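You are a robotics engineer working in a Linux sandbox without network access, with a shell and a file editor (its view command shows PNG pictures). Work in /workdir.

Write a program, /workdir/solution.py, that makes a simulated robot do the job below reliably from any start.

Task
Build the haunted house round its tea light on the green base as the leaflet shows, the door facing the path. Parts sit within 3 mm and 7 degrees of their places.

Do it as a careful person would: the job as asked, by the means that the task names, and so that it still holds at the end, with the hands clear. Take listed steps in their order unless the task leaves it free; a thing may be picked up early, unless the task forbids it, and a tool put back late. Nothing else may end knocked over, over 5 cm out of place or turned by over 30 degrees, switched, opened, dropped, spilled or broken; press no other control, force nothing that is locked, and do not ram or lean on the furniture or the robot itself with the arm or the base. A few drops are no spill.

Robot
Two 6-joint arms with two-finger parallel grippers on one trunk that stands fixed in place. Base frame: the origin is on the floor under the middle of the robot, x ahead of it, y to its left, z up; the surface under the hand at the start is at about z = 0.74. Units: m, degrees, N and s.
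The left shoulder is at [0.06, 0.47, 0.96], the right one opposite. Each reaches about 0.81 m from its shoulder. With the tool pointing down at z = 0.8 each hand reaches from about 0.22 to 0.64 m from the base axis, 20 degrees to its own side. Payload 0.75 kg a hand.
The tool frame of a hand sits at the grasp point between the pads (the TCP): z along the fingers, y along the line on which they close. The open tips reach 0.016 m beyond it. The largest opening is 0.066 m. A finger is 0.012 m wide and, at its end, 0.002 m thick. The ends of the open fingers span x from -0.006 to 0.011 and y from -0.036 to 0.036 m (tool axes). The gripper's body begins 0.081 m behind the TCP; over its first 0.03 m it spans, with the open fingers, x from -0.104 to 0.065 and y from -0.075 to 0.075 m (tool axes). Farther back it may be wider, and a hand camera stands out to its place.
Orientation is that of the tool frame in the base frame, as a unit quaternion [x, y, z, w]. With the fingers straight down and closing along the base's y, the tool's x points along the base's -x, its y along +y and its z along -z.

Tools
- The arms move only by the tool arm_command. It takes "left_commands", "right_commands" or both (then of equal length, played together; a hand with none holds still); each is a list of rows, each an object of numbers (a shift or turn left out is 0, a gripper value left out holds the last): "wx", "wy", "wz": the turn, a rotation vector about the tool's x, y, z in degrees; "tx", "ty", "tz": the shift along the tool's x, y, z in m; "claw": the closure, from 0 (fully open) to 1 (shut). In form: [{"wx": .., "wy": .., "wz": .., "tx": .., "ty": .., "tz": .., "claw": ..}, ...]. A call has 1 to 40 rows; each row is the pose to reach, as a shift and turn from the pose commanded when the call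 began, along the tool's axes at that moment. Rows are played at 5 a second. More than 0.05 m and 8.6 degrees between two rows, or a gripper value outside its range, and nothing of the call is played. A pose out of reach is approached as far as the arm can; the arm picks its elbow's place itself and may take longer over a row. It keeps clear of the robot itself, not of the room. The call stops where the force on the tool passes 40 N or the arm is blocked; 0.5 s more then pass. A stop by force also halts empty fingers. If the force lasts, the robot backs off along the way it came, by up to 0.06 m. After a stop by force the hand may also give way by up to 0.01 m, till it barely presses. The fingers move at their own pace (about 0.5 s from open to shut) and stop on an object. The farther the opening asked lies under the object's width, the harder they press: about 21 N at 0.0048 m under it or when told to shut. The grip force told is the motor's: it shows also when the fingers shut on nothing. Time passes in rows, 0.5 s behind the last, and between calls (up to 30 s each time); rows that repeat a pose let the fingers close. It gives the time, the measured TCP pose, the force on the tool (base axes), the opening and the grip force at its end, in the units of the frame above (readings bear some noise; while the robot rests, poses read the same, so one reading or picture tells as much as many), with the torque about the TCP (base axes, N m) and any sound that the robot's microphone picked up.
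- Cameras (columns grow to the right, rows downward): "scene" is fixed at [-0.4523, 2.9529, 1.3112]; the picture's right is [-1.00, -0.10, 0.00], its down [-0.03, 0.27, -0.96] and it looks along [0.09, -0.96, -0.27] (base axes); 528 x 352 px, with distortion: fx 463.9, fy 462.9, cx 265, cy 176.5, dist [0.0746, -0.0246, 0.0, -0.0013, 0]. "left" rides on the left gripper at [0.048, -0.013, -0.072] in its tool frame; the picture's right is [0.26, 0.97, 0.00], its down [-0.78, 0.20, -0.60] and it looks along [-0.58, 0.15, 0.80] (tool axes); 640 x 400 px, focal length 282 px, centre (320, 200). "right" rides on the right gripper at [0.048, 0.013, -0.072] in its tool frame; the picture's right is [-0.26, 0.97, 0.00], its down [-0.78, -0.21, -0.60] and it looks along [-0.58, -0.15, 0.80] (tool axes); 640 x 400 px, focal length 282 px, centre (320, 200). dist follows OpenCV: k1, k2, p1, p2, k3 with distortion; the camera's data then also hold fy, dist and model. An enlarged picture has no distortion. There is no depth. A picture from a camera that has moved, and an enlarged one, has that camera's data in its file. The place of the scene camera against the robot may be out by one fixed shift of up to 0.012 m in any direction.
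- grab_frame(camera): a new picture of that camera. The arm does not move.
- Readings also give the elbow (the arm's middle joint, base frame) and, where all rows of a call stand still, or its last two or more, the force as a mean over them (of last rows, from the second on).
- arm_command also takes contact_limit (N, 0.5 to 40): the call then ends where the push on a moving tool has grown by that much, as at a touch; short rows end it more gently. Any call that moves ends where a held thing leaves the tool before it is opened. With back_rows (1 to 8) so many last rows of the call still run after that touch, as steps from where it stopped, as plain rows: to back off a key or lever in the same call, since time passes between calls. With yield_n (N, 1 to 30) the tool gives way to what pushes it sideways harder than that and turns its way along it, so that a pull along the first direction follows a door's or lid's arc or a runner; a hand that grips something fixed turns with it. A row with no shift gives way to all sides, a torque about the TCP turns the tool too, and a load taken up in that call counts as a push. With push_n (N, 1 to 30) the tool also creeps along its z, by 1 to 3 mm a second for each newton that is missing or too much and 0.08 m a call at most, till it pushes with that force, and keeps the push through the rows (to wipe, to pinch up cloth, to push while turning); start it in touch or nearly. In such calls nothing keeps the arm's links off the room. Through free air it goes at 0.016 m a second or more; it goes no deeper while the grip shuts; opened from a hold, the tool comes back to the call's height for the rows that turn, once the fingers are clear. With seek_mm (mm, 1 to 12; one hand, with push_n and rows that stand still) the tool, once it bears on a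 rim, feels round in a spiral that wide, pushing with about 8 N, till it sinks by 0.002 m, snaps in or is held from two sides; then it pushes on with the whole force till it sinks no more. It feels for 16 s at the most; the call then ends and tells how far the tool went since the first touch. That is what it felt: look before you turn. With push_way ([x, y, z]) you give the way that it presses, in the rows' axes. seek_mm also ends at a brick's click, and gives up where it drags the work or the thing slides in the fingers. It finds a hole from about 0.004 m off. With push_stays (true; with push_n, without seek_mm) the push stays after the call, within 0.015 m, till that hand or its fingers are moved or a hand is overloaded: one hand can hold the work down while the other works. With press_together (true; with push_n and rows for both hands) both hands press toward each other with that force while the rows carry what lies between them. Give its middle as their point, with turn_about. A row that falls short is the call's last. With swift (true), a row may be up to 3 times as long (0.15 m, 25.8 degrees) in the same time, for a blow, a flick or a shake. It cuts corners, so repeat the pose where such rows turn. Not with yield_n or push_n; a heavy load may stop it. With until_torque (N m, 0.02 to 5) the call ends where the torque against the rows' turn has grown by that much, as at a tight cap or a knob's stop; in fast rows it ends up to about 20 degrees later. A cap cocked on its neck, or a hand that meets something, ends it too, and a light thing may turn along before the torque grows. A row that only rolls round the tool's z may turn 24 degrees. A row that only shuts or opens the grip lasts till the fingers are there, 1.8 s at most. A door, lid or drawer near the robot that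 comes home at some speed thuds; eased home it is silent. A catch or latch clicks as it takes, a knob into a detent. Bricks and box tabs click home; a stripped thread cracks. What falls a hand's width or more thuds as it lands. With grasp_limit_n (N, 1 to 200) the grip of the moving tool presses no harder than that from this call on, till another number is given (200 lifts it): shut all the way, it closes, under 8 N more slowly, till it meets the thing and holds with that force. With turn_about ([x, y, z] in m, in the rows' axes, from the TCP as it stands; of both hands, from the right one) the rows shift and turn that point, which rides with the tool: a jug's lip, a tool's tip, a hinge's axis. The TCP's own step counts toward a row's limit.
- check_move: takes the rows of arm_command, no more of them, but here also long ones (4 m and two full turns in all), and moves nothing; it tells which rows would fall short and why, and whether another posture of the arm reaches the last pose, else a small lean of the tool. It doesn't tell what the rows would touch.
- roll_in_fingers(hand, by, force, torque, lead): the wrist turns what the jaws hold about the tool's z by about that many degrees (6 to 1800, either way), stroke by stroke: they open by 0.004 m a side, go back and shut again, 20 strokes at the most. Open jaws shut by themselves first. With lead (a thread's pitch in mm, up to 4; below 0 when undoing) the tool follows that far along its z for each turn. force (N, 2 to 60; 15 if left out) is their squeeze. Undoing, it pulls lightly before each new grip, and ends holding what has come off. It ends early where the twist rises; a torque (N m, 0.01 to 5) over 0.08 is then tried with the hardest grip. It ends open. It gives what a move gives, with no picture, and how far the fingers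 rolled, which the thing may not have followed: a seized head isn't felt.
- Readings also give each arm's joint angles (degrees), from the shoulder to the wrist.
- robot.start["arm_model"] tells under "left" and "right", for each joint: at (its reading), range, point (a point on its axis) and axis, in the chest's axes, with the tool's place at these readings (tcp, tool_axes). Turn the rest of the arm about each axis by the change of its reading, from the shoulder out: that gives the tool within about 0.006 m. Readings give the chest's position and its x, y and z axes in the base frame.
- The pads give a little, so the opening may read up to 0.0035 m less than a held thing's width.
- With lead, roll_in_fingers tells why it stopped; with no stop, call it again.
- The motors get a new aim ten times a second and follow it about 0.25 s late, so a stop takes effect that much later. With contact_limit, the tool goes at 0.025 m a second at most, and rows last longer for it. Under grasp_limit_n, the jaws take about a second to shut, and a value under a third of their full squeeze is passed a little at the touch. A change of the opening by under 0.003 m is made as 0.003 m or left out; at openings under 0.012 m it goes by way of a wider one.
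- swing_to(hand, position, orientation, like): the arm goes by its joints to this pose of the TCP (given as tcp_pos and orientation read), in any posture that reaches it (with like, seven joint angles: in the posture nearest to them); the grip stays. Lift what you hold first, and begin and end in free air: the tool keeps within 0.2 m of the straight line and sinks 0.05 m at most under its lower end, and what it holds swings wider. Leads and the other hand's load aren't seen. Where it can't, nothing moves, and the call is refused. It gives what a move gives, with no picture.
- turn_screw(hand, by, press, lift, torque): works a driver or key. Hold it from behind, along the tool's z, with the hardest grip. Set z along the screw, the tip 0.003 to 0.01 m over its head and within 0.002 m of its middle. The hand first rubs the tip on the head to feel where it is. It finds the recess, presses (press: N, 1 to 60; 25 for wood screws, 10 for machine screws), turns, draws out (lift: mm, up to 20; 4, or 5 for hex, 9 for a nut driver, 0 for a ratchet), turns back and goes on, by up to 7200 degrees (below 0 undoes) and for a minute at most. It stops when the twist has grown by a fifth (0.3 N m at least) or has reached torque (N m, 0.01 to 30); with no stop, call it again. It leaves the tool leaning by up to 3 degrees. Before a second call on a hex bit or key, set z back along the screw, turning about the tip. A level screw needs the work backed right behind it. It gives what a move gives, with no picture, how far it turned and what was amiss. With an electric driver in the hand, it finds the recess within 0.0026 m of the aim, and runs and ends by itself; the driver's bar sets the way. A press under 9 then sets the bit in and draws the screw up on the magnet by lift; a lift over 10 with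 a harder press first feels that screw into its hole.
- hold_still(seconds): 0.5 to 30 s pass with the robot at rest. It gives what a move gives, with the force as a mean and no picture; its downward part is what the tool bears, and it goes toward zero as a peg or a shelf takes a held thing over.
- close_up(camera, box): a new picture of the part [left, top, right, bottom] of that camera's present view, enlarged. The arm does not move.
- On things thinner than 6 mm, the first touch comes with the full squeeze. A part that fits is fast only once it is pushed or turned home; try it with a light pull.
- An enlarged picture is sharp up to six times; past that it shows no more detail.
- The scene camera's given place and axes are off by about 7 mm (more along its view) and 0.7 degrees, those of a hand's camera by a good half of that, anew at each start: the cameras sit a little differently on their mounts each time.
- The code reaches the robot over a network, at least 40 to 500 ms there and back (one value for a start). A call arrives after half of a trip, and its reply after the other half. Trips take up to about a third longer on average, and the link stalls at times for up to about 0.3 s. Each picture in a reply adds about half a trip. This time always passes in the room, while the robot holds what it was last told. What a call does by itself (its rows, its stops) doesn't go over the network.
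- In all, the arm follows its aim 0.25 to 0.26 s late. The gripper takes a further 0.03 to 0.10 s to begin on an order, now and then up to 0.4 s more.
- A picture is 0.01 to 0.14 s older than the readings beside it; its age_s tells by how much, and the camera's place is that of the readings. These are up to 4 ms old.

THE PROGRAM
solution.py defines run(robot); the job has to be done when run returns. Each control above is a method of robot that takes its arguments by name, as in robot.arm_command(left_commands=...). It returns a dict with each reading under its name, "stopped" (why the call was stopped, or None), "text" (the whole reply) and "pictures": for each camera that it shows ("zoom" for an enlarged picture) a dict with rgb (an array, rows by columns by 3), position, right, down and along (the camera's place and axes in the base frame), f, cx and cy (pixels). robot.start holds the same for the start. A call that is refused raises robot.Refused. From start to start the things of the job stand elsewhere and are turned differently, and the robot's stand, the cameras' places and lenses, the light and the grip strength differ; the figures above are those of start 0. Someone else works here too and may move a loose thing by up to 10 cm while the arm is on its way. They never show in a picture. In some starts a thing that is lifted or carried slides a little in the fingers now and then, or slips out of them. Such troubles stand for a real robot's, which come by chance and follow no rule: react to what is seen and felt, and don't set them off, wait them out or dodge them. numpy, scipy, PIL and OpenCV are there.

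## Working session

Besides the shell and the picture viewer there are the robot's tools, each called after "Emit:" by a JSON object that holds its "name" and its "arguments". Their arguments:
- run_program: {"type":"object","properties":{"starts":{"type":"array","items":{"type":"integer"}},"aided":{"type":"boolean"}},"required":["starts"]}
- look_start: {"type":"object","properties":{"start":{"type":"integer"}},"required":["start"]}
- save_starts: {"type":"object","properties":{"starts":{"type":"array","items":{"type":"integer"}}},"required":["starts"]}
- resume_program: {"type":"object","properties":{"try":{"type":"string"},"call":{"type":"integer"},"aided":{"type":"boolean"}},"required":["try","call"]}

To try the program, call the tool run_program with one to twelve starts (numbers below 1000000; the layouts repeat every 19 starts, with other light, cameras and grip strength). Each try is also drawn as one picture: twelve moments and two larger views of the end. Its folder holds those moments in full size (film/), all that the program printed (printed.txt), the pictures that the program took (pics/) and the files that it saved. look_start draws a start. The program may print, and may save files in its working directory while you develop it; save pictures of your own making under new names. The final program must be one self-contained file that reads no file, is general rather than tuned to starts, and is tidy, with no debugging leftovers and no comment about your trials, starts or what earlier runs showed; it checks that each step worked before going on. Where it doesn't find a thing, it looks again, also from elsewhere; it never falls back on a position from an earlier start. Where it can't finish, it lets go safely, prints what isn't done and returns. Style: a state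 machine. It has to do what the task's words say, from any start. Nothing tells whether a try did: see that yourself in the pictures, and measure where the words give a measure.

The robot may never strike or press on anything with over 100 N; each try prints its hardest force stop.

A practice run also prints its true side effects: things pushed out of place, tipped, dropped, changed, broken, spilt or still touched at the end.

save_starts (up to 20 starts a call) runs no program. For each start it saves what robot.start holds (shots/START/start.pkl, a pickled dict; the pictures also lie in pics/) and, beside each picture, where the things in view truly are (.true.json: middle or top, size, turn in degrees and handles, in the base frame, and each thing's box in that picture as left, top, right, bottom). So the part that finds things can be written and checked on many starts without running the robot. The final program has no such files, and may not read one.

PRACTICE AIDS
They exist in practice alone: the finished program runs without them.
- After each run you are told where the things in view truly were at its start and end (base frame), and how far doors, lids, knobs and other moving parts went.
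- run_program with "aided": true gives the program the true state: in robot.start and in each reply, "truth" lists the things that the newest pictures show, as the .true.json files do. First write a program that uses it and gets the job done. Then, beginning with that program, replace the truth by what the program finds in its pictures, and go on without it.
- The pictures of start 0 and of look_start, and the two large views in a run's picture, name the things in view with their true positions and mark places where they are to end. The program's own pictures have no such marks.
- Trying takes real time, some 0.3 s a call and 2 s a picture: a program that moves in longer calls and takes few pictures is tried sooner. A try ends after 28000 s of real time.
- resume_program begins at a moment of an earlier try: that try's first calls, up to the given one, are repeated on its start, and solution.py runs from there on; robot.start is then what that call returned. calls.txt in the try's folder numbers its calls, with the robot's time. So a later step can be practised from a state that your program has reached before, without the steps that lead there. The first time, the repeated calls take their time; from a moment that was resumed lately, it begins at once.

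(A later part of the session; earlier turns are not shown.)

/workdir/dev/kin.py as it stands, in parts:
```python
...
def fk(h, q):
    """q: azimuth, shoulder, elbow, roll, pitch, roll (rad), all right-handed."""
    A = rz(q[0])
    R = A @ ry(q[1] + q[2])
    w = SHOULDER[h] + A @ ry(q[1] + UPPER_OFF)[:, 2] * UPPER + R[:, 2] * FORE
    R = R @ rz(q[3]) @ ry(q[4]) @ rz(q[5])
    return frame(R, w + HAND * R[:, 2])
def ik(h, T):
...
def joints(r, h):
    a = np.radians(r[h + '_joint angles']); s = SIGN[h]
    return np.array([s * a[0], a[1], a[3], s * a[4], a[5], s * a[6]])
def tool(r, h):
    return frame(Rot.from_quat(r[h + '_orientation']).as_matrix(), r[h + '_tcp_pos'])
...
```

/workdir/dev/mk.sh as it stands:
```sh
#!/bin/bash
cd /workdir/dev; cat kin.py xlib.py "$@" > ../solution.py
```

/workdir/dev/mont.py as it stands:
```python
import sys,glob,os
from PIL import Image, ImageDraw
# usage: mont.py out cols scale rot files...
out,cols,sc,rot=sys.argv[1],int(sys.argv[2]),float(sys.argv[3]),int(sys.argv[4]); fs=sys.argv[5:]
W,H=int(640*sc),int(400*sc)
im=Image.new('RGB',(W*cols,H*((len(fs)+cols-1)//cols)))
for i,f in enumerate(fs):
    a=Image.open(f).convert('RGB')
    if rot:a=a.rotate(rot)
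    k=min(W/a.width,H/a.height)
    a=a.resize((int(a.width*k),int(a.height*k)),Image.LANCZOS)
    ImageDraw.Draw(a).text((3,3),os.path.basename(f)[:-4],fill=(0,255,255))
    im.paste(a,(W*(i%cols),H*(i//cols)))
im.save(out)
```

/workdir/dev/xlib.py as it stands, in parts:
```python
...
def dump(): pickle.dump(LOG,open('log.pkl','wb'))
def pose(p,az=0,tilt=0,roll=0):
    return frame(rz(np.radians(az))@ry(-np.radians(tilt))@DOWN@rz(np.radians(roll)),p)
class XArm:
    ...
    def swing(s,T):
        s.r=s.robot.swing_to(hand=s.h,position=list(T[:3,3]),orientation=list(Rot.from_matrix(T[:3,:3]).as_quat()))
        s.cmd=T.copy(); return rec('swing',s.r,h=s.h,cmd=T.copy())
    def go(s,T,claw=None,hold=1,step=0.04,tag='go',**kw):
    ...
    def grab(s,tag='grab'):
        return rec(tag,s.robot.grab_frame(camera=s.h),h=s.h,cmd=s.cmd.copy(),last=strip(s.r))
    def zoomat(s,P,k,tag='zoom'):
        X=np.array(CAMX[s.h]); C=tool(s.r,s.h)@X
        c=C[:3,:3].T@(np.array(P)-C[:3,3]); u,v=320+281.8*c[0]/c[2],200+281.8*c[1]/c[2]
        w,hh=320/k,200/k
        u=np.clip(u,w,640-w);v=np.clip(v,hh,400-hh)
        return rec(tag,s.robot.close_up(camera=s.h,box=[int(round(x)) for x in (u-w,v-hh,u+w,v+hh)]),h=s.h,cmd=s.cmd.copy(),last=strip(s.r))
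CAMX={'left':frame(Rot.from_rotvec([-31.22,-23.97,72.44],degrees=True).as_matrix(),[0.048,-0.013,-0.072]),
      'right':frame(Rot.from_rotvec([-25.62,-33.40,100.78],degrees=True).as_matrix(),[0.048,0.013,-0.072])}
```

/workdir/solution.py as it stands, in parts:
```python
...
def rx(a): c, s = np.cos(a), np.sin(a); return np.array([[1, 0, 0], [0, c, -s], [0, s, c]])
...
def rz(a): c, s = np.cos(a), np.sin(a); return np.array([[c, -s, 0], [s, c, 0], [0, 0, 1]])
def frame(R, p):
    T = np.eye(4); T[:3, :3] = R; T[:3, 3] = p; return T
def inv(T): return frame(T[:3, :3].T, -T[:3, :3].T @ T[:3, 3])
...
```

```bash
cd /workdir; d=$(ls -d runs/* | tail -1); ls $d; cat $d/printed.txt | grep -v right_; cd dev; python3 -c "
from kin import *
import pickle
np.set_printoptions(precision=2,suppress=True,linewidth=200)
L=pickle.load(open('../$d/log.pkl','rb'))
q0=ik('left',L[0]['cmd'])
for e in L:
    r=e['r']; qc=ik('left',e['cmd']); q=ik('left',tool(r,'left'))
    if e['tag'][0]=='j':
        j=int(e['tag'][1])
        if j in (0,1,2): print(e['tag'],'%.2f %.2f %.1f'%(np.degrees(qc-q0)[j],np.degrees(q-q0)[j],np.degrees(joints(r,'left')-q0)[j]),r['left_contact_force'],end=' | ')
        else: print('%.1f:%.2f'%(np.degrees(qc-q0)[j],np.degrees(q-q0)[j]),end=' ')
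    else: print('\n',e['tag'],np.degrees(q-qc),(tool(r,'left')-e['cmd'])[:3,3]*1e3,r['left_contact_force'],r.get('left_mean force'))
"
```

```text
calls.txt
film
film.png
log.pkl
pics
printed.txt
solution.py
time_s: 1.5
left_tcp_pos: [0.3307, 0.1313, 0.8702]
left_orientation: [0.419, 0.908, 0.002, -0.003]
left_contact_force: [1.0, -0.4, 2.4]
left_ft_torque: [0.04, 0.08, 0.02]
left_width: 0.0659
left_grip_force: 0.0
left_joint angles: [51.4, 22.9, 0.0, 95.6, 0.0, 61.9, 1.8]
left_elbow: [0.1672, 0.3359, 1.2129]
chest position: [-0.0, 0.0001, 0.9601]
chest axes: [[1.0, 0.0, 0.0], [0.0, 1.0, 0.0], [0.0, 0.0, 1.0]]
every row is in reach
left hand would fall short: row 1 (row 1: joint 2 at its end (1 is at the shoulder); short by 0.237 m and 0.0 degrees; no clear posture reaches the last pose from here)

 swing [ 0.16  0.12 -0.25  0.06  0.53 -0.33] [0.7 1.3 0.2] [1.0, -0.4, 2.4] None

 hold [ 0.12  0.25 -0.16  0.06  0.33 -0.21] [ 0.5  1.1 -1.1] [-0.2, -0.4, 0.9] [0.71, -0.64, 1.74]

 hold [ 0.08  0.29 -0.01  0.12  0.29 -0.28] [-0.1  1.7 -2.1] [-0.3, 0.0, 1.2] [0.16, -0.14, 1.36]
j0 0.10 0.07 0.0 [-0.1, -0.4, 1.3] | j0 0.20 0.11 0.1 [-1.3, -0.8, 1.0] | j0 0.30 0.13 0.1 [-0.2, -0.2, 1.2] | j0 0.40 0.33 0.3 [-1.8, 1.1, 1.8] | j0 0.60 0.49 0.4 [-1.7, 1.8, 0.6] | j0 0.80 0.60 0.5 [-1.4, 1.1, 0.1] | j0 1.20 1.09 1.0 [0.4, 0.1, -0.2] | j0 1.60 1.37 1.4 [-1.0, 0.4, 0.5] | j0 1.20 1.36 1.3 [0.5, 1.0, -0.3] | j0 0.80 0.93 0.9 [-1.8, 0.6, 0.7] | j0 0.60 0.87 0.9 [-0.7, 0.9, 2.1] | j0 0.40 0.76 0.7 [0.2, -0.1, -0.2] | j0 0.20 0.38 0.3 [1.7, -1.0, 0.9] | j0 0.00 0.18 0.1 [0.7, -1.1, 1.2] | j0 -0.20 0.04 0.0 [-0.9, 1.2, 0.5] | j0 -0.40 -0.18 -0.2 [-0.5, 0.7, 0.5] | j0 -0.80 -0.48 -0.5 [-0.6, 1.3, 0.4] | j0 -1.20 -1.02 -1.0 [-0.7, 1.8, 0.5] | j0 -1.60 -1.18 -1.2 [-0.2, 1.6, 0.5] | j0 -1.20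 -1.24 -1.3 [0.0, -0.3, 0.5] | j0 -0.80 -0.80 -0.9 [-1.9, 1.5, -1.0] | j0 -0.40 -0.62 -0.7 [-1.5, 0.5, 1.6] | j0 0.00 0.00 0.0 [-2.5, 1.6, 1.1] | j1 0.10 0.62 0.8 [-1.5, 2.7, -0.6] | j1 0.20 0.61 0.8 [-2.0, 1.6, 1.0] | j1 0.30 0.66 0.8 [-1.4, 2.2, 1.4] | j1 0.40 0.70 0.8 [0.7, -0.3, 1.6] | j1 0.60 0.99 1.2 [-2.4, 2.5, -0.4] | j1 0.80 1.05 1.2 [0.0, 0.3, 2.0] | j1 1.20 1.54 1.6 [-1.6, 0.5, 1.9] | j1 1.60 1.82 2.0 [-0.7, 1.9, 0.4] | j1 1.20 1.86 2.0 [-0.9, 1.3, 0.0] | j1 0.80 1.85 2.0 [0.5, -0.1, 0.5] | j1 0.60 1.82 2.0 [0.9, -1.8, -0.1] | j1 0.40 1.81 2.0 [0.1, -1.4, -0.5] | j1 0.20 1.84 2.0 [0.4, -0.2, -1.2] | j1 0.00 1.76 2.0 [1.1, -2.6, -0.7] | j1 -0.20 1.83 1.9 [0.2, -0.3, -1.9] | j1 -0.40 1.71 1.9 [1.1, -2.4, -0.2] | j1 -0.80 1.71 1.9 [1.3, -2.1, -2.1] | j1 -1.20 1.13 1.3 [3.1, -3.1, -1.2] | j1 -1.60 0.72 0.9 [2.9, -3.0, -0.9] | j1 -1.20 0.60 0.8 [0.6, 0.1, -0.4] | j1 -0.80 0.59 0.8 [0.4, -0.7, -1.0] | j1 -0.40 0.61 0.8 [0.5, 0.0, -0.4] | j1 0.00 0.58 0.8 [-1.3, 1.8, 0.3] | j2 0.10 0.20 0.1 [-0.8, 1.3, 0.3] | j2 0.20 0.20 0.1 [0.0, 0.3, 0.1] | j2 0.30 0.23 0.1 [0.6, -0.7, 1.4] | j2 0.40 0.25 0.2 [1.2, -2.1, 0.5] | j2 0.60 0.55 0.4 [1.5, -0.7, 0.9] | j2 0.80 0.85 0.8 [1.2, -0.9, 0.2] | j2 1.20 1.25 1.2 [1.0, -1.7, 0.1] | j2 1.60 1.92 1.8 [1.2, -2.2, 0.9] | j2 1.20 1.93 1.9 [-1.6, 2.7, -0.1] | j2 0.80 1.71 1.7 [-1.8, 2.7, -0.4] | j2 0.60 1.35 1.3 [-2.6, 2.4, 0.9] | j2 0.40 1.37 1.2 [-1.7, 1.7, 0.3] | j2 0.20 1.04 0.9 [-3.0, 3.5, -0.8] | j2 0.00 0.73 0.7 [-2.1, 2.6, -1.2] | j2 -0.20 0.47 0.4 [-2.4, 2.4, -0.5] | j2 -0.40 0.45 0.3 [-1.3, 1.6, 0.5] | j2 -0.80 -0.01 -0.1 [-2.1, 3.0, -0.8] | j2 -1.20 -0.62 -0.8 [-2.6, 2.9, 0.5] | j2 -1.60 -1.00 -1.2 [-3.0, 3.6, -0.4] | j2 -1.20 -1.13 -1.2 [1.0, -0.2, 1.4] | j2 -0.80 -0.96 -1.1 [0.6, -1.5, 0.4] | j2 -0.40 -0.46 -0.5 [0.5, 0.1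, 1.0] | j2 0.00 -0.06 -0.1 [0.6, -0.8, 1.2] | 0.1:-0.06 0.2:0.06 0.3:0.06 0.4:0.06 0.6:0.00 0.8:0.82 1.2:1.06 1.6:1.18 1.2:1.18 0.8:0.94 0.6:0.94 0.4:0.59 0.2:0.53 0.0:0.35 -0.2:-0.35 -0.4:-0.41 -0.8:-0.41 -1.2:-0.94 -1.6:-1.70 -1.2:-1.58 -0.8:-1.17 -0.4:-0.70 0.0:-0.29 0.1:-0.14 0.2:-0.12 0.3:-0.12 0.4:-0.14 0.6:0.21 0.8:0.18 1.2:0.55 1.6:1.37 1.2:1.33 0.8:1.33 0.6:1.33 0.4:0.58 0.2:0.59 0.0:0.04 -0.2:0.02 -0.4:-0.22 -0.8:-0.31 -1.2:-1.05 -1.6:-1.42 -1.2:-1.58 -0.8:-1.24 -0.4:-0.66 0.0:-0.22 0.1:0.44 0.2:0.46 0.3:0.46 0.4:0.46 0.6:0.44 0.8:0.77 1.2:1.08 1.6:1.65 1.2:1.66 0.8:1.10 0.6:0.81 0.4:0.81 0.2:0.80 -0.0:0.78 -0.2:0.68 -0.4:0.45 -0.8:-0.69 -1.2:-0.83 -1.6:-0.88 -1.2:-0.82 -0.8:-0.74 -0.4:-0.40 -0.0:-0.32 
 hold [ 0.12  1.06  0.11 -0.12  0.06 -0.02] [-1.2  2.4 -8.5] [0.3, -0.6, -0.1] [0.3, -0.44, 0.1]

 hold [ 0.14  1.08  0.14 -0.11  0.01  0.1 ] [-1.1  2.5 -8.8] [0.2, 0.9, -0.2] [-0.14, 0.03, 0.16]

 hold [ 0.14  1.08  0.14 -0.12  0.01 -0.01] [-1.1  2.5 -8.8] [-0.2, 0.2, -0.6] [-0.29, 0.0, -0.02]
```

```bash
cd /workdir; cat >> dev/xlib.py <<'EOF'
def campose(h,P,dist,az,elev,roll=0,v=120):
    """tool pose so that camera sees P at image row v, from elevation elev, looking along azimuth az."""
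    a,e=np.radians(az),np.radians(elev)
    d=np.array([np.cos(a)*np.cos(e),np.sin(a)*np.cos(e),-np.sin(e)])
    right=np.array([-np.sin(a),np.cos(a),0]); down=np.cross(d,right)
    Rc=np.c_[right,down,d]@rz(np.radians(roll))@rx(np.arctan((v-200)/281.8))
    return frame(Rc,np.array(P)-dist*d)@inv(CAMX[h])
def okq(h,T):
    q=ik(h,T)
    return None if q is None else np.round(np.degrees(q))
EOF
cat > dev/e2.py <<'EOF'
VIEWS=[('left',[0.329,0.126,0.752],0.30,-50,88,0,100,[(None,2.6),([0.329,0.126,0.752],6)]),
('left',[0.329,0.126,0.752],0.22,-50,50,0,110,[(None,2.6),(None,6)]),
('left',[0.338,0.318,0.77],0.26,10,45,0,110,[(None,3.5)]),
('left',[0.338,0.318,0.77],0.26,-70,65,0,110,[(None,3.5)]),
('left',[0.372,0.426,0.755],0.22,0,30,0,110,[(None,6)]),
('left',[0.535,0.275,0.77],0.26,-25,35,0,110,[(None,4)]),
('left',[0.582,0.422,0.758],0.26,-5,35,0,110,[(None,6)]),
('right',[0.44,-0.13,0.77],0.28,40,80,0,110,[(None,2.6),([0.499,-0.109,0.81],6),([0.386,-0.17,0.752],6)]),
('right',[0.44,-0.13,0.78],0.26,15,28,0,110,[(None,3),([0.436,-0.166,0.78],6),([0.42,-0.075,0.775],6)]),
('right',[0.286,-0.175,0.756],0.2,50,30,0,110,[(None,6)]),
]
def run(robot):
    A={h:XArm(robot,h) for h in ('left','right')}
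    A['right'].swing(pose([0.3,-0.3,1.0],30))
    last='left'
    for h,P,d,az,el,ro,v,zs in VIEWS:
        if h!=last: A[last].swing(pose([0.35,0.4,1.0],-10)); last=h
        a=A[h]; a.swing(campose(h,P,d,az,el,ro,v))
        a.grab()
        for Q,k in zs: a.zoomat(P if Q is None else Q,k)
    dump()
EOF
dev/mk.sh e2.py; python3 -c "
from solution import *
for h,P,d,az,el,ro,v,zs in VIEWS:
    T=campose(h,P,d,az,el,ro,v); print(h,T[:3,3].round(3),okq(h,T))
"
```

```text
left [0.341 0.112 0.969] [-52.  32.  63.  -0. 101.  13.]
left [0.285 0.179 0.871] [-53.   2. 129.   2.  27.  10.]
left [0.232 0.3   0.911] [-65. -19. 144.  32.  53. -80.]
left [0.32  0.368 0.939] [-18. -12. 127.  -5.  61.  69.]
left [0.266 0.426 0.843] [ -30.  -20.  174.  117.   22. -128.]
left [0.417 0.33  0.89 ] [-20.  -2. 136. -18.  10.  37.]
left [0.452 0.434 0.878] [ -5.   2. 135.   2.   7.  13.]
right [ 0.432 -0.137  0.967] [ 42.  38.  52.   0.  99. -13.]
right [ 0.301 -0.167  0.883] [ 68.   5. 133. -72.  35.  97.]
right [ 0.229 -0.243  0.834] [  56.   -4.  162. -168.   19.  158.]
```

Emit:
{"name": "run_program", "arguments": {"starts": [3]}}

```text
start 3: the program crashed; ended at 15 s after 16 calls; force stops 0; side effects: none; picture: runs/006_start3/film.png
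truly, at the start (base frame, m): graveyard base middle [0.329, 0.126, 0.749], turned 114.0 degrees; battery tea light middle [0.372, 0.426, 0.758], turned 29.0 degrees; window wall middle [0.385, 0.33, 0.776], turned -75.0 degrees; window wall middle [0.354, 0.322, 0.776], turned -75.0 degrees; window wall middle [0.323, 0.314, 0.776], turned -75.0 degrees; door wall middle [0.292, 0.305, 0.776], turned -75.0 degrees; grooved corner post middle [0.502, -0.065, 0.782], turned -95.0 degrees; grooved corner post middle [0.499, -0.109, 0.782], turned -95.0 degrees; grooved corner post middle [0.495, -0.153, 0.782], turned -95.0 degrees; grooved corner post middle [0.492, -0.196, 0.782], turned -95.0 degrees; upper storey middle [0.535, 0.275, 0.768], turned 171.0 degrees; slate roof middle [0.582, 0.422, 0.758], turned -11.0 degrees; chimney middle [0.286, -0.175, 0.756], turned -170.0 degrees; roof bat middle [0.436, -0.166, 0.775], turned -95.0 degrees; gravestone middle [0.386, -0.067, 0.766], turned -95.0 degrees; dead tree middle [0.443, -0.081, 0.778], turned -95.0 degrees
truly, at the end (base frame, m): graveyard base middle [0.329, 0.126, 0.749], turned 114.0 degrees; battery tea light middle [0.372, 0.426, 0.758], turned 29.0 degrees; window wall middle [0.385, 0.33, 0.776], turned -75.0 degrees; window wall middle [0.354, 0.322, 0.776], turned -75.0 degrees; window wall middle [0.323, 0.314, 0.776], turned -75.0 degrees; door wall middle [0.292, 0.305, 0.776], turned -75.0 degrees; grooved corner post middle [0.502, -0.065, 0.782], turned -95.0 degrees; grooved corner post middle [0.499, -0.109, 0.782], turned -95.0 degrees; grooved corner post middle [0.495, -0.153, 0.782], turned -95.0 degrees; grooved corner post middle [0.492, -0.196, 0.782], turned -95.0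 degrees; upper storey middle [0.535, 0.275, 0.768], turned 171.0 degrees; slate roof middle [0.582, 0.422, 0.758], turned -11.0 degrees; chimney middle [0.496, 0.032, 0.756], turned -143.0 degrees; chimney middle [0.286, -0.175, 0.756], turned -170.0 degrees; roof bat middle [0.436, -0.166, 0.775], turned -95.0 degrees; gravestone middle [0.386, -0.067, 0.766], turned -95.0 degrees
Traceback (most recent call last):
  File "solution.py", line 106, in run
    a=A[h]; a.swing(campose(h,P,d,az,el,ro,v))
            ~~~~~~~^^^^^^^^^^^^^^^^^^^^^^^^^^^
  File "solution.py", line 53, in swing
    s.r=s.robot.swing_to(hand=s.h,position=list(T[:3,3]),orientation=list(Rot.from_matrix(T[:3,:3]).as_quat()))
        ~~~~~~~~~~~~~~~~^^^^^^^^^^^^^^^^^^^^^^^^^^^^^^^^^^^^^^^^^^^^^^^^^^^^^^^^^^^^^^^^^^^^^^^^^^^^^^^^^^^^^^^
Refused: it found no way there; nothing moved
```

```bash
cd /workdir; d=$(ls -d runs/* | tail -1); cd $d/pics; ls *.png; python3 /workdir/dev/mont.py /workdir/pics/a.png 2 1 180 $(ls *zoom.png | head -8);python3 /workdir/dev/mont.py /workdir/pics/b.png 2 1 180 $(ls *zoom.png | tail -8)
```

```text
000_left.png
000_right.png
000_scene.png
003_left.png
004_zoom.png
005_zoom.png
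008_left.png
009_zoom.png
010_zoom.png
012_left.png
013_zoom.png
016_left.png
017_zoom.png
```

View /workdir/pics/a.png

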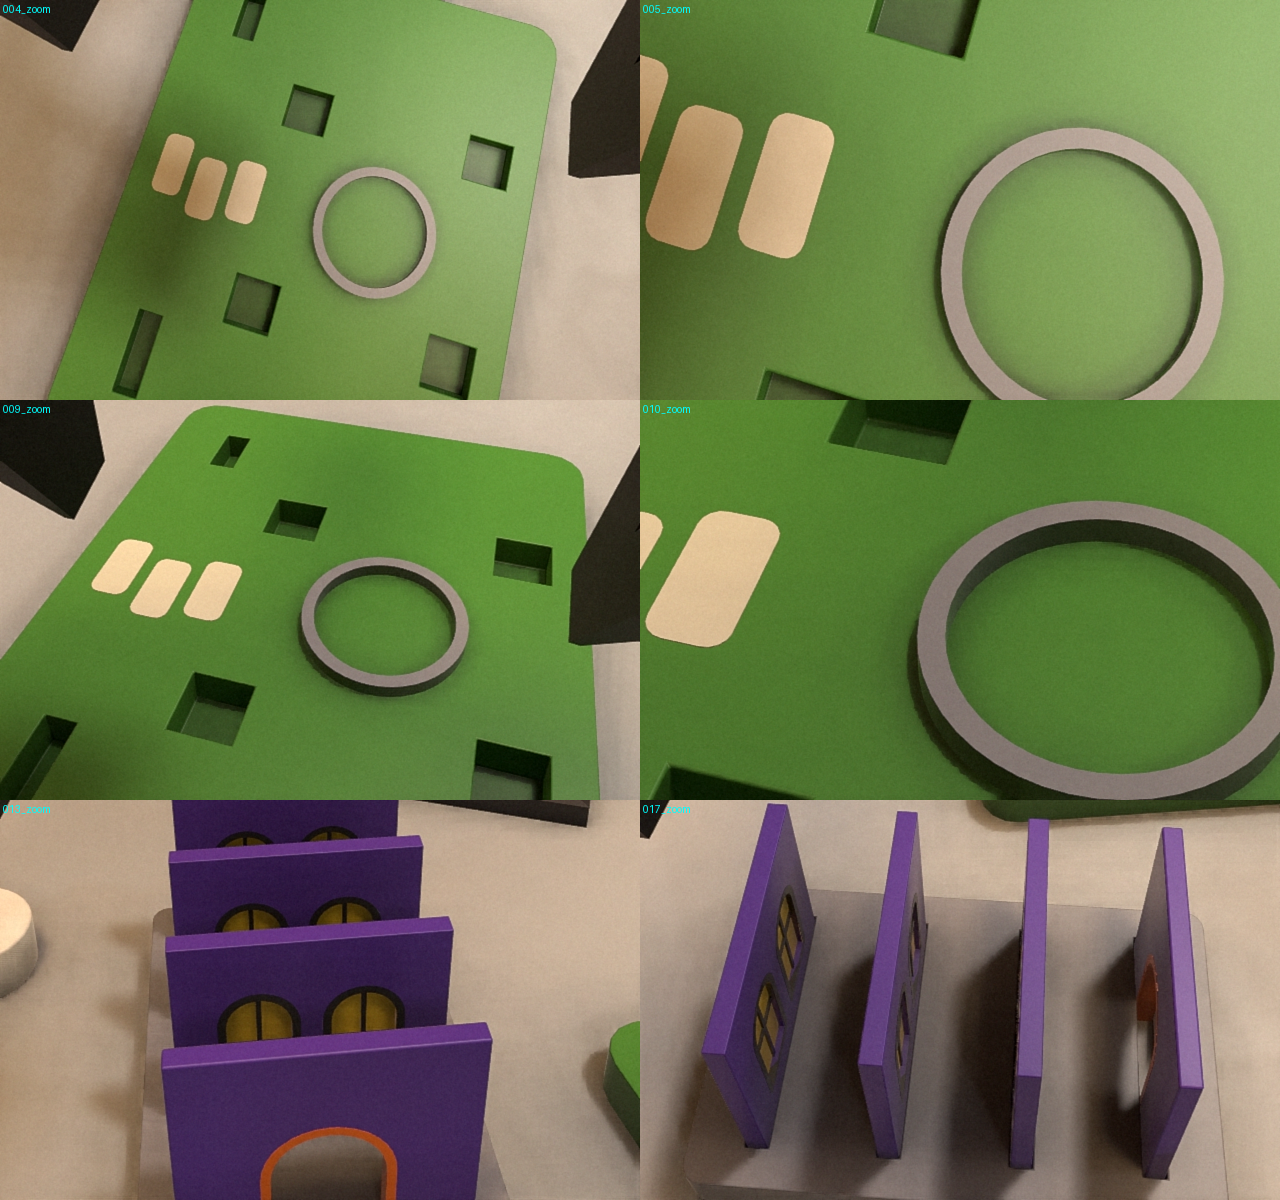

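View /workdir/pics/b.png

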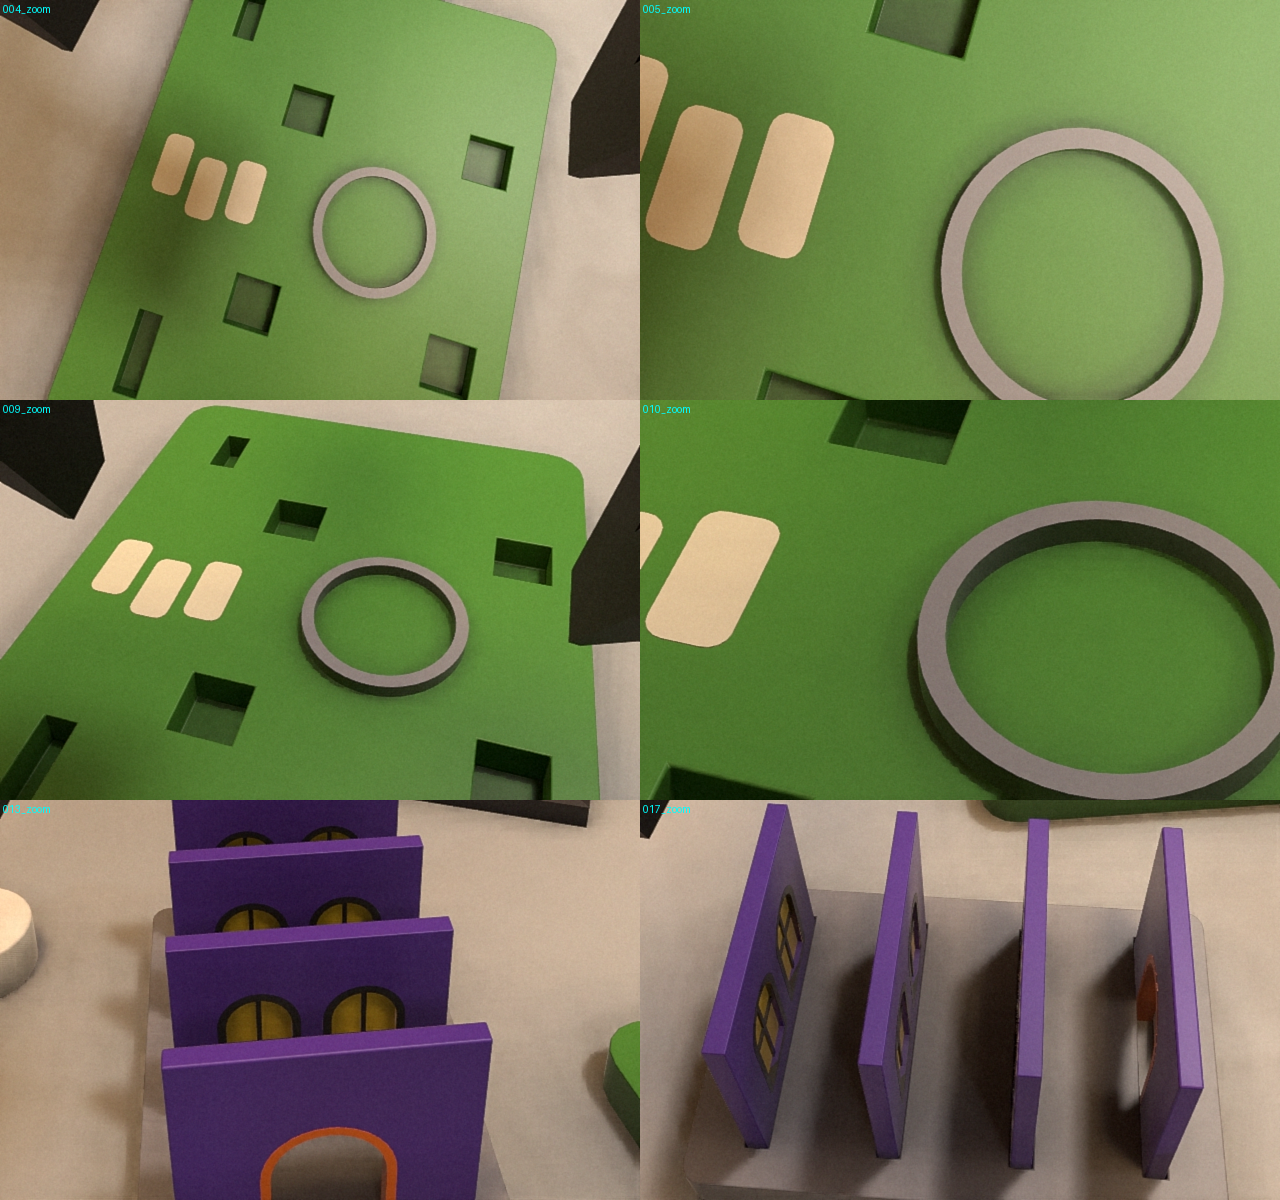

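```bash
cd /workdir; cat > dev/e2.py <<'EOF'
VIEWS=[('left',[0.338,0.318,0.77],0.30,-15,60,0,110,[(None,3.0)]),
('left',[0.372,0.426,0.755],0.22,-5,50,0,110,[(None,6)]),
('left',[0.535,0.275,0.77],0.28,-25,35,0,110,[(None,4)]),
('left',[0.535,0.275,0.77],0.28,-25,70,0,110,[(None,4)]),
('left',[0.582,0.422,0.758],0.26,-5,35,0,110,[(None,6)]),
('left',[0.582,0.422,0.758],0.26,-35,70,0,110,[(None,6)]),
('right',[0.44,-0.13,0.77],0.28,40,80,0,110,[(None,2.4),([0.499,-0.109,0.81],6)]),
('right',[0.44,-0.13,0.78],0.28,15,28,0,110,[(None,2.6),([0.436,-0.166,0.78],6),([0.42,-0.075,0.775],6)]),
('right',[0.286,-0.175,0.756],0.2,50,45,0,110,[(None,6)]),
]
def run(robot):
    A={h:XArm(robot,h) for h in ('left','right')}
    A['right'].swing(pose([0.3,-0.3,1.0],30))
    last='left'
    for h,P,d,az,el,ro,v,zs in VIEWS:
        if h!=last: A[last].swing(pose([0.35,0.4,1.0],-10)); last=h
        a=A[h]
        try: a.swing(campose(h,P,d,az,el,ro,v))
        except robot.Refused as e: print(P,e); continue
        for Q,k in zs: a.zoomat(P if Q is None else Q,k)
    dump()
EOF
dev/mk.sh e2.py
```

```text
(no output)
```

Emit:
{"name": "run_program", "arguments": {"starts": [3]}}

```text
start 3: the program ran to its end; ended at 26 s after 23 calls; force stops 0; side effects: none; picture: runs/007_start3/film.png
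truly, at the start (base frame, m): graveyard base middle [0.329, 0.126, 0.749], turned 114.0 degrees; battery tea light middle [0.372, 0.426, 0.758], turned 29.0 degrees; window wall middle [0.385, 0.33, 0.776], turned -75.0 degrees; window wall middle [0.354, 0.322, 0.776], turned -75.0 degrees; window wall middle [0.323, 0.314, 0.776], turned -75.0 degrees; door wall middle [0.292, 0.305, 0.776], turned -75.0 degrees; grooved corner post middle [0.502, -0.065, 0.782], turned -95.0 degrees; grooved corner post middle [0.499, -0.109, 0.782], turned -95.0 degrees; grooved corner post middle [0.495, -0.153, 0.782], turned -95.0 degrees; grooved corner post middle [0.492, -0.196, 0.782], turned -95.0 degrees; upper storey middle [0.535, 0.275, 0.768], turned 171.0 degrees; slate roof middle [0.582, 0.422, 0.758], turned -11.0 degrees; chimney middle [0.286, -0.175, 0.756], turned -170.0 degrees; roof bat middle [0.436, -0.166, 0.775], turned -95.0 degrees; gravestone middle [0.386, -0.067, 0.766], turned -95.0 degrees; dead tree middle [0.443, -0.081, 0.778], turned -95.0 degrees
truly, at the end (base frame, m): graveyard base middle [0.329, 0.126, 0.749], turned 114.0 degrees; battery tea light middle [0.372, 0.426, 0.758], turned 29.0 degrees; window wall middle [0.385, 0.33, 0.776], turned -75.0 degrees; window wall middle [0.354, 0.322, 0.776], turned -75.0 degrees; window wall middle [0.323, 0.314, 0.776], turned -75.0 degrees; door wall middle [0.292, 0.305, 0.776], turned -75.0 degrees; grooved corner post middle [0.502, -0.065, 0.782], turned -95.0 degrees; grooved corner post middle [0.499, -0.109, 0.782], turned -95.0 degrees; grooved corner post middle [0.495, -0.153, 0.782], turned -95.0 degrees; grooved corner post middle [0.492, -0.196, 0.782], turned -95.0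 degrees; upper storey middle [0.535, 0.275, 0.768], turned 171.0 degrees; slate roof middle [0.582, 0.422, 0.758], turned -11.0 degrees; chimney middle [0.496, 0.032, 0.756], turned -143.0 degrees; chimney middle [0.286, -0.175, 0.756], turned -170.0 degrees; roof bat middle [0.436, -0.166, 0.775], turned -95.0 degrees; gravestone middle [0.386, -0.067, 0.766], turned -95.0 degrees
```

```bash
cd /workdir; d=$(ls -d runs/* | tail -1); cd $d/pics; ls *.png; python3 /workdir/dev/mont.py /workdir/pics/a.png 2 1 180 $(ls *zoom.png | head -6);python3 /workdir/dev/mont.py /workdir/pics/b.png 2 1 180 $(ls *zoom.png | tail -6)
```

```text
000_left.png
000_right.png
000_scene.png
003_zoom.png
006_zoom.png
008_zoom.png
010_zoom.png
013_zoom.png
015_zoom.png
019_zoom.png
020_zoom.png
022_zoom.png
023_zoom.png
024_zoom.png
027_zoom.png
```

View /workdir/pics/a.png

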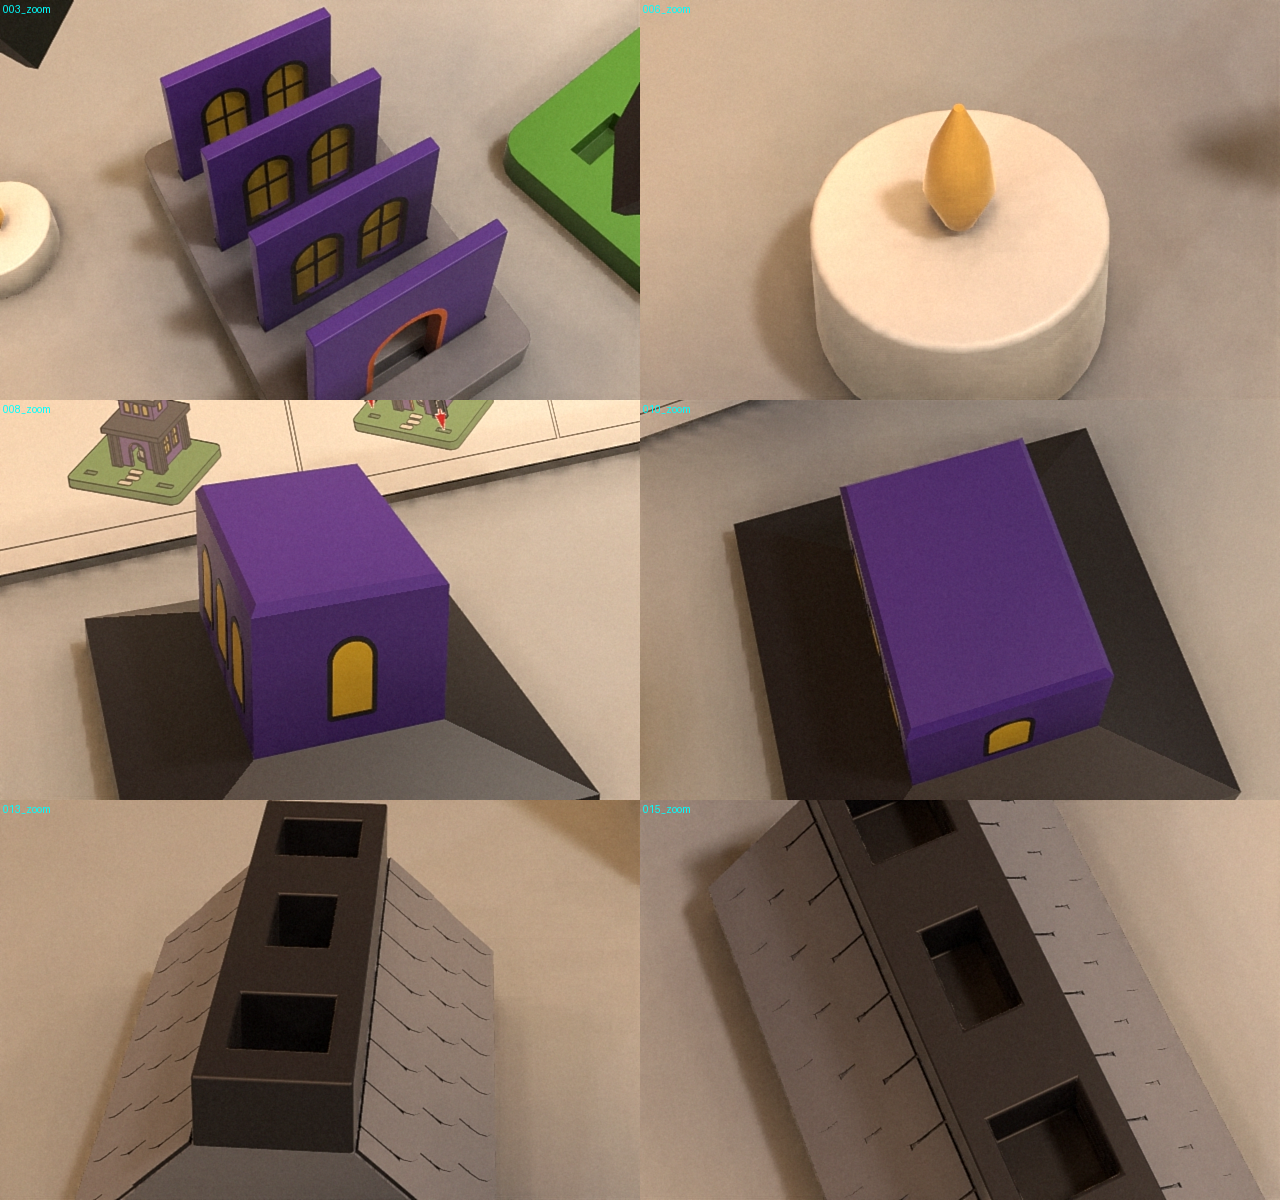

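View /workdir/pics/b.png

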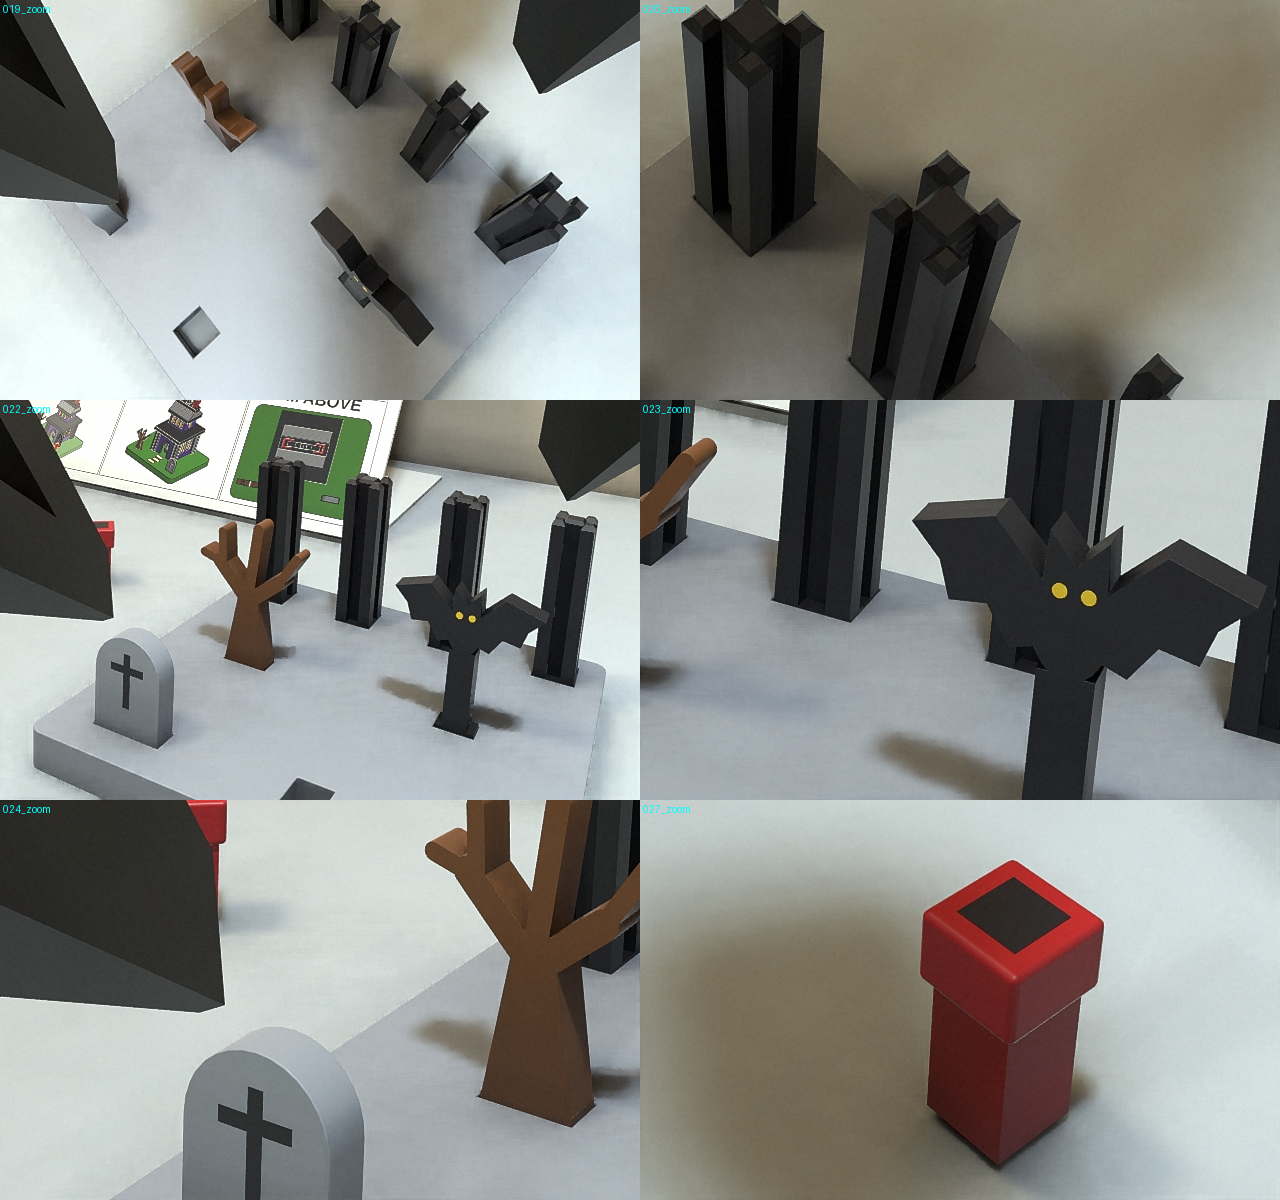

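```bash
cd /workdir
cat > dev/e3.py <<'EOF'
def run(robot):
    L=XArm(robot,'left')
    T0=pose([0.33,0.13,0.87],-50)
    L.swing(T0)
    up=pose([0.33,0.13,0.90],-50)
    q0=ik('left',T0)
    for k in range(8):
        L.go(fk('left',q0+np.radians([2,-4,-3,2,2,2])),claw=1,hold=0,tag='off'); L.go(T0,hold=1,tag='fast')
    for k in range(6):
        L.go(fk('left',q0+np.radians([2,-4,-3,2,2,2])),hold=0,tag='off'); L.go(T0,hold=1,step=0.004,tag='slow')
    for k in range(8): L.go(T0,hold=0,tag='same')
    c=np.array([0.329,0.126])+0.025*np.array([np.cos(np.radians(204)),np.sin(np.radians(204))])
    L.go(pose([*c,0.80],-50)); L.zoomat([*c,0.754],2)
    r=L.go(pose([*c,0.755],-50),contact_limit=4,tag='touch'); print(r['text'])
    L.zoomat([*c,0.754],3)
    rows=[dict(ty=-0.005*i,tx=-0.004*i) for i in range(1,16)]
    r=robot.arm_command(left_commands=rows); print(r['text']); L.r=r
    L.grab()
    r=robot.arm_command(left_commands=[dict(tz=-0.04),dict(tz=-0.08)]); L.r=r
    L.grab()
    dump()
EOF
dev/mk.sh e3.py
```

```text
(no output)
```

Emit:
{"name": "run_program", "arguments": {"starts": [3]}}

```text
start 3: the program ran to its end; ended at 70 s after 45 calls; force stops 0; side effects: none; picture: runs/008_start3/film.png
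truly, at the start (base frame, m): graveyard base middle [0.329, 0.126, 0.749], turned 114.0 degrees; battery tea light middle [0.372, 0.426, 0.758], turned 29.0 degrees; window wall middle [0.385, 0.33, 0.776], turned -75.0 degrees; window wall middle [0.354, 0.322, 0.776], turned -75.0 degrees; window wall middle [0.323, 0.314, 0.776], turned -75.0 degrees; door wall middle [0.292, 0.305, 0.776], turned -75.0 degrees; grooved corner post middle [0.502, -0.065, 0.782], turned -95.0 degrees; grooved corner post middle [0.499, -0.109, 0.782], turned -95.0 degrees; grooved corner post middle [0.495, -0.153, 0.782], turned -95.0 degrees; grooved corner post middle [0.492, -0.196, 0.782], turned -95.0 degrees; upper storey middle [0.535, 0.275, 0.768], turned 171.0 degrees; slate roof middle [0.582, 0.422, 0.758], turned -11.0 degrees; chimney middle [0.286, -0.175, 0.756], turned -170.0 degrees; roof bat middle [0.436, -0.166, 0.775], turned -95.0 degrees; gravestone middle [0.386, -0.067, 0.766], turned -95.0 degrees; dead tree middle [0.443, -0.081, 0.778], turned -95.0 degrees
truly, at the end (base frame, m): graveyard base middle [0.329, 0.126, 0.749], turned 114.0 degrees; battery tea light middle [0.372, 0.426, 0.758], turned 29.0 degrees; window wall middle [0.385, 0.33, 0.776], turned -75.0 degrees; window wall middle [0.354, 0.322, 0.776], turned -75.0 degrees; window wall middle [0.323, 0.314, 0.776], turned -75.0 degrees; door wall middle [0.292, 0.305, 0.776], turned -75.0 degrees; grooved corner post middle [0.502, -0.065, 0.782], turned -95.0 degrees; grooved corner post middle [0.499, -0.109, 0.782], turned -95.0 degrees; grooved corner post middle [0.495, -0.153, 0.782], turned -95.0 degrees; grooved corner post middle [0.492, -0.196, 0.782], turned -95.0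 degrees; upper storey middle [0.535, 0.275, 0.768], turned 171.0 degrees; slate roof middle [0.582, 0.422, 0.758], turned -11.0 degrees; chimney middle [0.286, -0.175, 0.756], turned -170.0 degrees; roof bat middle [0.436, -0.166, 0.775], turned -95.0 degrees; gravestone middle [0.386, -0.067, 0.766], turned -95.0 degrees; dead tree middle [0.443, -0.081, 0.778], turned -95.0 degrees
time_s: 63.6
left_tcp_pos: [0.3085, 0.1168, 0.7696]
left_orientation: [0.423, 0.906, 0.002, -0.003]
left_contact_force: [-0.7, 1.8, 2.3]
left_ft_torque: [-0.05, -0.07, -0.01]
left_width: 0.0
left_grip_force: 25.1
left_joint angles: [54.9, 33.8, 0.0, 99.9, -0.1, 46.7, 4.8]
left_elbow: [0.1842, 0.2931, 1.176]
right_tcp_pos: [0.3293, -0.1287, 1.0322]
right_orientation: [0.0, 1.0, -0.006, -0.006]
right_contact_force: [-0.1, -0.1, 0.6]
right_ft_torque: [0.01, 0.02, 0.0]
right_width: 0.0659
right_grip_force: 0.0
right_joint angles: [51.6, 15.6, 0.0, 74.5, 0.1, 90.9, 51.6]
right_elbow: [0.1461, -0.362, 1.233]
left joints allow a turn about the tool's z of: [180.0, -170.0]
chest position: [-0.0, 0.0001, 0.9601]
chest axes: [[1.0, 0.0, 0.0], [0.0, 1.0, 0.0], [0.0, 0.0, 1.0]]
stopped in row 2 (left hand): the force on the tool changed by as much as was asked; the commanded pose now lies on the row's line, as far along as the tool got
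time_s: 67.7
left_tcp_pos: [0.2906, 0.0247, 0.772]
left_orientation: [0.424, 0.906, 0.001, -0.001]
left_contact_force: [-2.0, 5.5, 0.9]
left_ft_torque: [-0.1, -0.02, -0.03]
left_width: 0.0
left_grip_force: 24.7
left_joint angles: [62.7, 43.8, 0.0, 79.3, -0.1, 57.1, 12.5]
left_elbow: [0.1751, 0.247, 1.1349]
right_tcp_pos: [0.3293, -0.1287, 1.0322]
right_orientation: [0.0, 1.0, -0.006, -0.006]
right_contact_force: [0.1, 0.1, -0.4]
right_ft_torque: [-0.01, 0.06, 0.05]
right_width: 0.0659
right_grip_force: 0.1
right_joint angles: [51.6, 15.6, 0.0, 74.5, 0.1, 90.9, 51.6]
right_elbow: [0.1461, -0.362, 1.233]
left joints allow a turn about the tool's z of: [180.0, -160.0]
chest position: [-0.0, 0.0001, 0.9601]
chest axes: [[1.0, 0.0, 0.0], [0.0, 1.0, 0.0], [0.0, 0.0, 1.0]]
```

```bash
cd /workdir; d=$(ls -d runs/* | tail -1); cd dev; python3 -c "
from kin import *
import pickle
np.set_printoptions(precision=2,suppress=True,linewidth=200)
L=pickle.load(open('../$d/log.pkl','rb'))
for e in L:
    r=e['r']
    if e['tag'] not in('fast','slow','same','touch'): continue
    qc=ik('left',e['cmd']); q=ik('left',tool(r,'left'))
    print(e['tag'],np.degrees(q-qc),(tool(r,'left')-e['cmd'])[:3,3]*1e3,r['left_width'])
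"; cd ../$d/pics;  python3 /workdir/dev/mont.py /workdir/pics/a.png 2 1 180 $(ls *.png | tail -4)
```

```text
fast [ 0.15  0.27 -0.43  0.23  0.51  0.1 ] [ 1.7  0.9 -0.1] 0.0
fast [ 0.37  0.13 -0.52  0.12  0.44  0.37] [3.3 0.9 1.4] 0.0
fast [ 0.02  0.4  -0.55  0.17  0.36 -0.01] [ 1.4 -0.7 -0.5] 0.0
fast [ 0.05 -0.12  0.69  0.23 -0.47 -0.01] [-0.6  2.5 -2.3] 0.0
fast [ 0.03  0.35 -0.33  0.23  0.34  0.08] [ 0.9  0.4 -1.1] 0.0
fast [ 0.15  0.05 -0.18  0.    0.38  0.21] [0.7 1.  0.4] 0.0
fast [ 0.28  0.39 -0.    0.06  0.03  0.16] [ 1.4  2.  -2.9] 0.0
fast [ 0.32 -0.05  0.22  0.12  0.14  0.32] [ 1.1  3.1 -0.6] 0.0
slow [ 0.17  0.17  0.19  0.12 -0.32  0.07] [ 1.1  1.3 -2.2] 0.0
slow [ 0.22  0.46 -0.14 -0.17 -0.    0.36] [ 1.   0.6 -2.8] 0.0
slow [ 0.23  0.43 -0.45  0.23  0.38  0.18] [ 2.4  1.  -1.2] 0.0
slow [ 0.2   0.25 -0.26  0.06  0.16  0.23] [ 1.7  0.6 -0.7] 0.0
slow [ 0.17  0.2  -0.31  0.23  0.47  0.11] [ 1.5  1.3 -0.1] 0.0
slow [ 0.11  0.19 -0.06  0.12  0.17  0.11] [ 0.6  1.2 -1.2] 0.0
same [ 0.09  0.19 -0.01  0.12  0.13  0.09] [ 0.4  1.2 -1.4] 0.0
same [ 0.11  0.26 -0.07  0.06  0.23  0.13] [ 0.3  1.2 -1.6] 0.0
same [ 0.1   0.24 -0.03  0.06  0.2   0.13] [ 0.2  1.3 -1.7] 0.0
same [0.08 0.23 0.01 0.06 0.17 0.21] [ 0.   1.3 -1.8] 0.0
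same [ 0.06  0.32 -0.08  0.12  0.33  0.16] [-0.1  1.4 -2. ] 0.0
same [ 0.05  0.32 -0.05  0.12  0.29  0.15] [-0.2  1.4 -2.2] 0.0
same [ 0.05  0.36 -0.08  0.12  0.28  0.15] [-0.1  1.3 -2.4] 0.0
same [ 0.04  0.37 -0.05  0.12  0.24  0.14] [-0.2  1.3 -2.6] 0.0
touch [ 0.32 -1.66 -0.56  0.04  2.63  0.34] [ 2.34  0.97 14.6 ] 0.0
```

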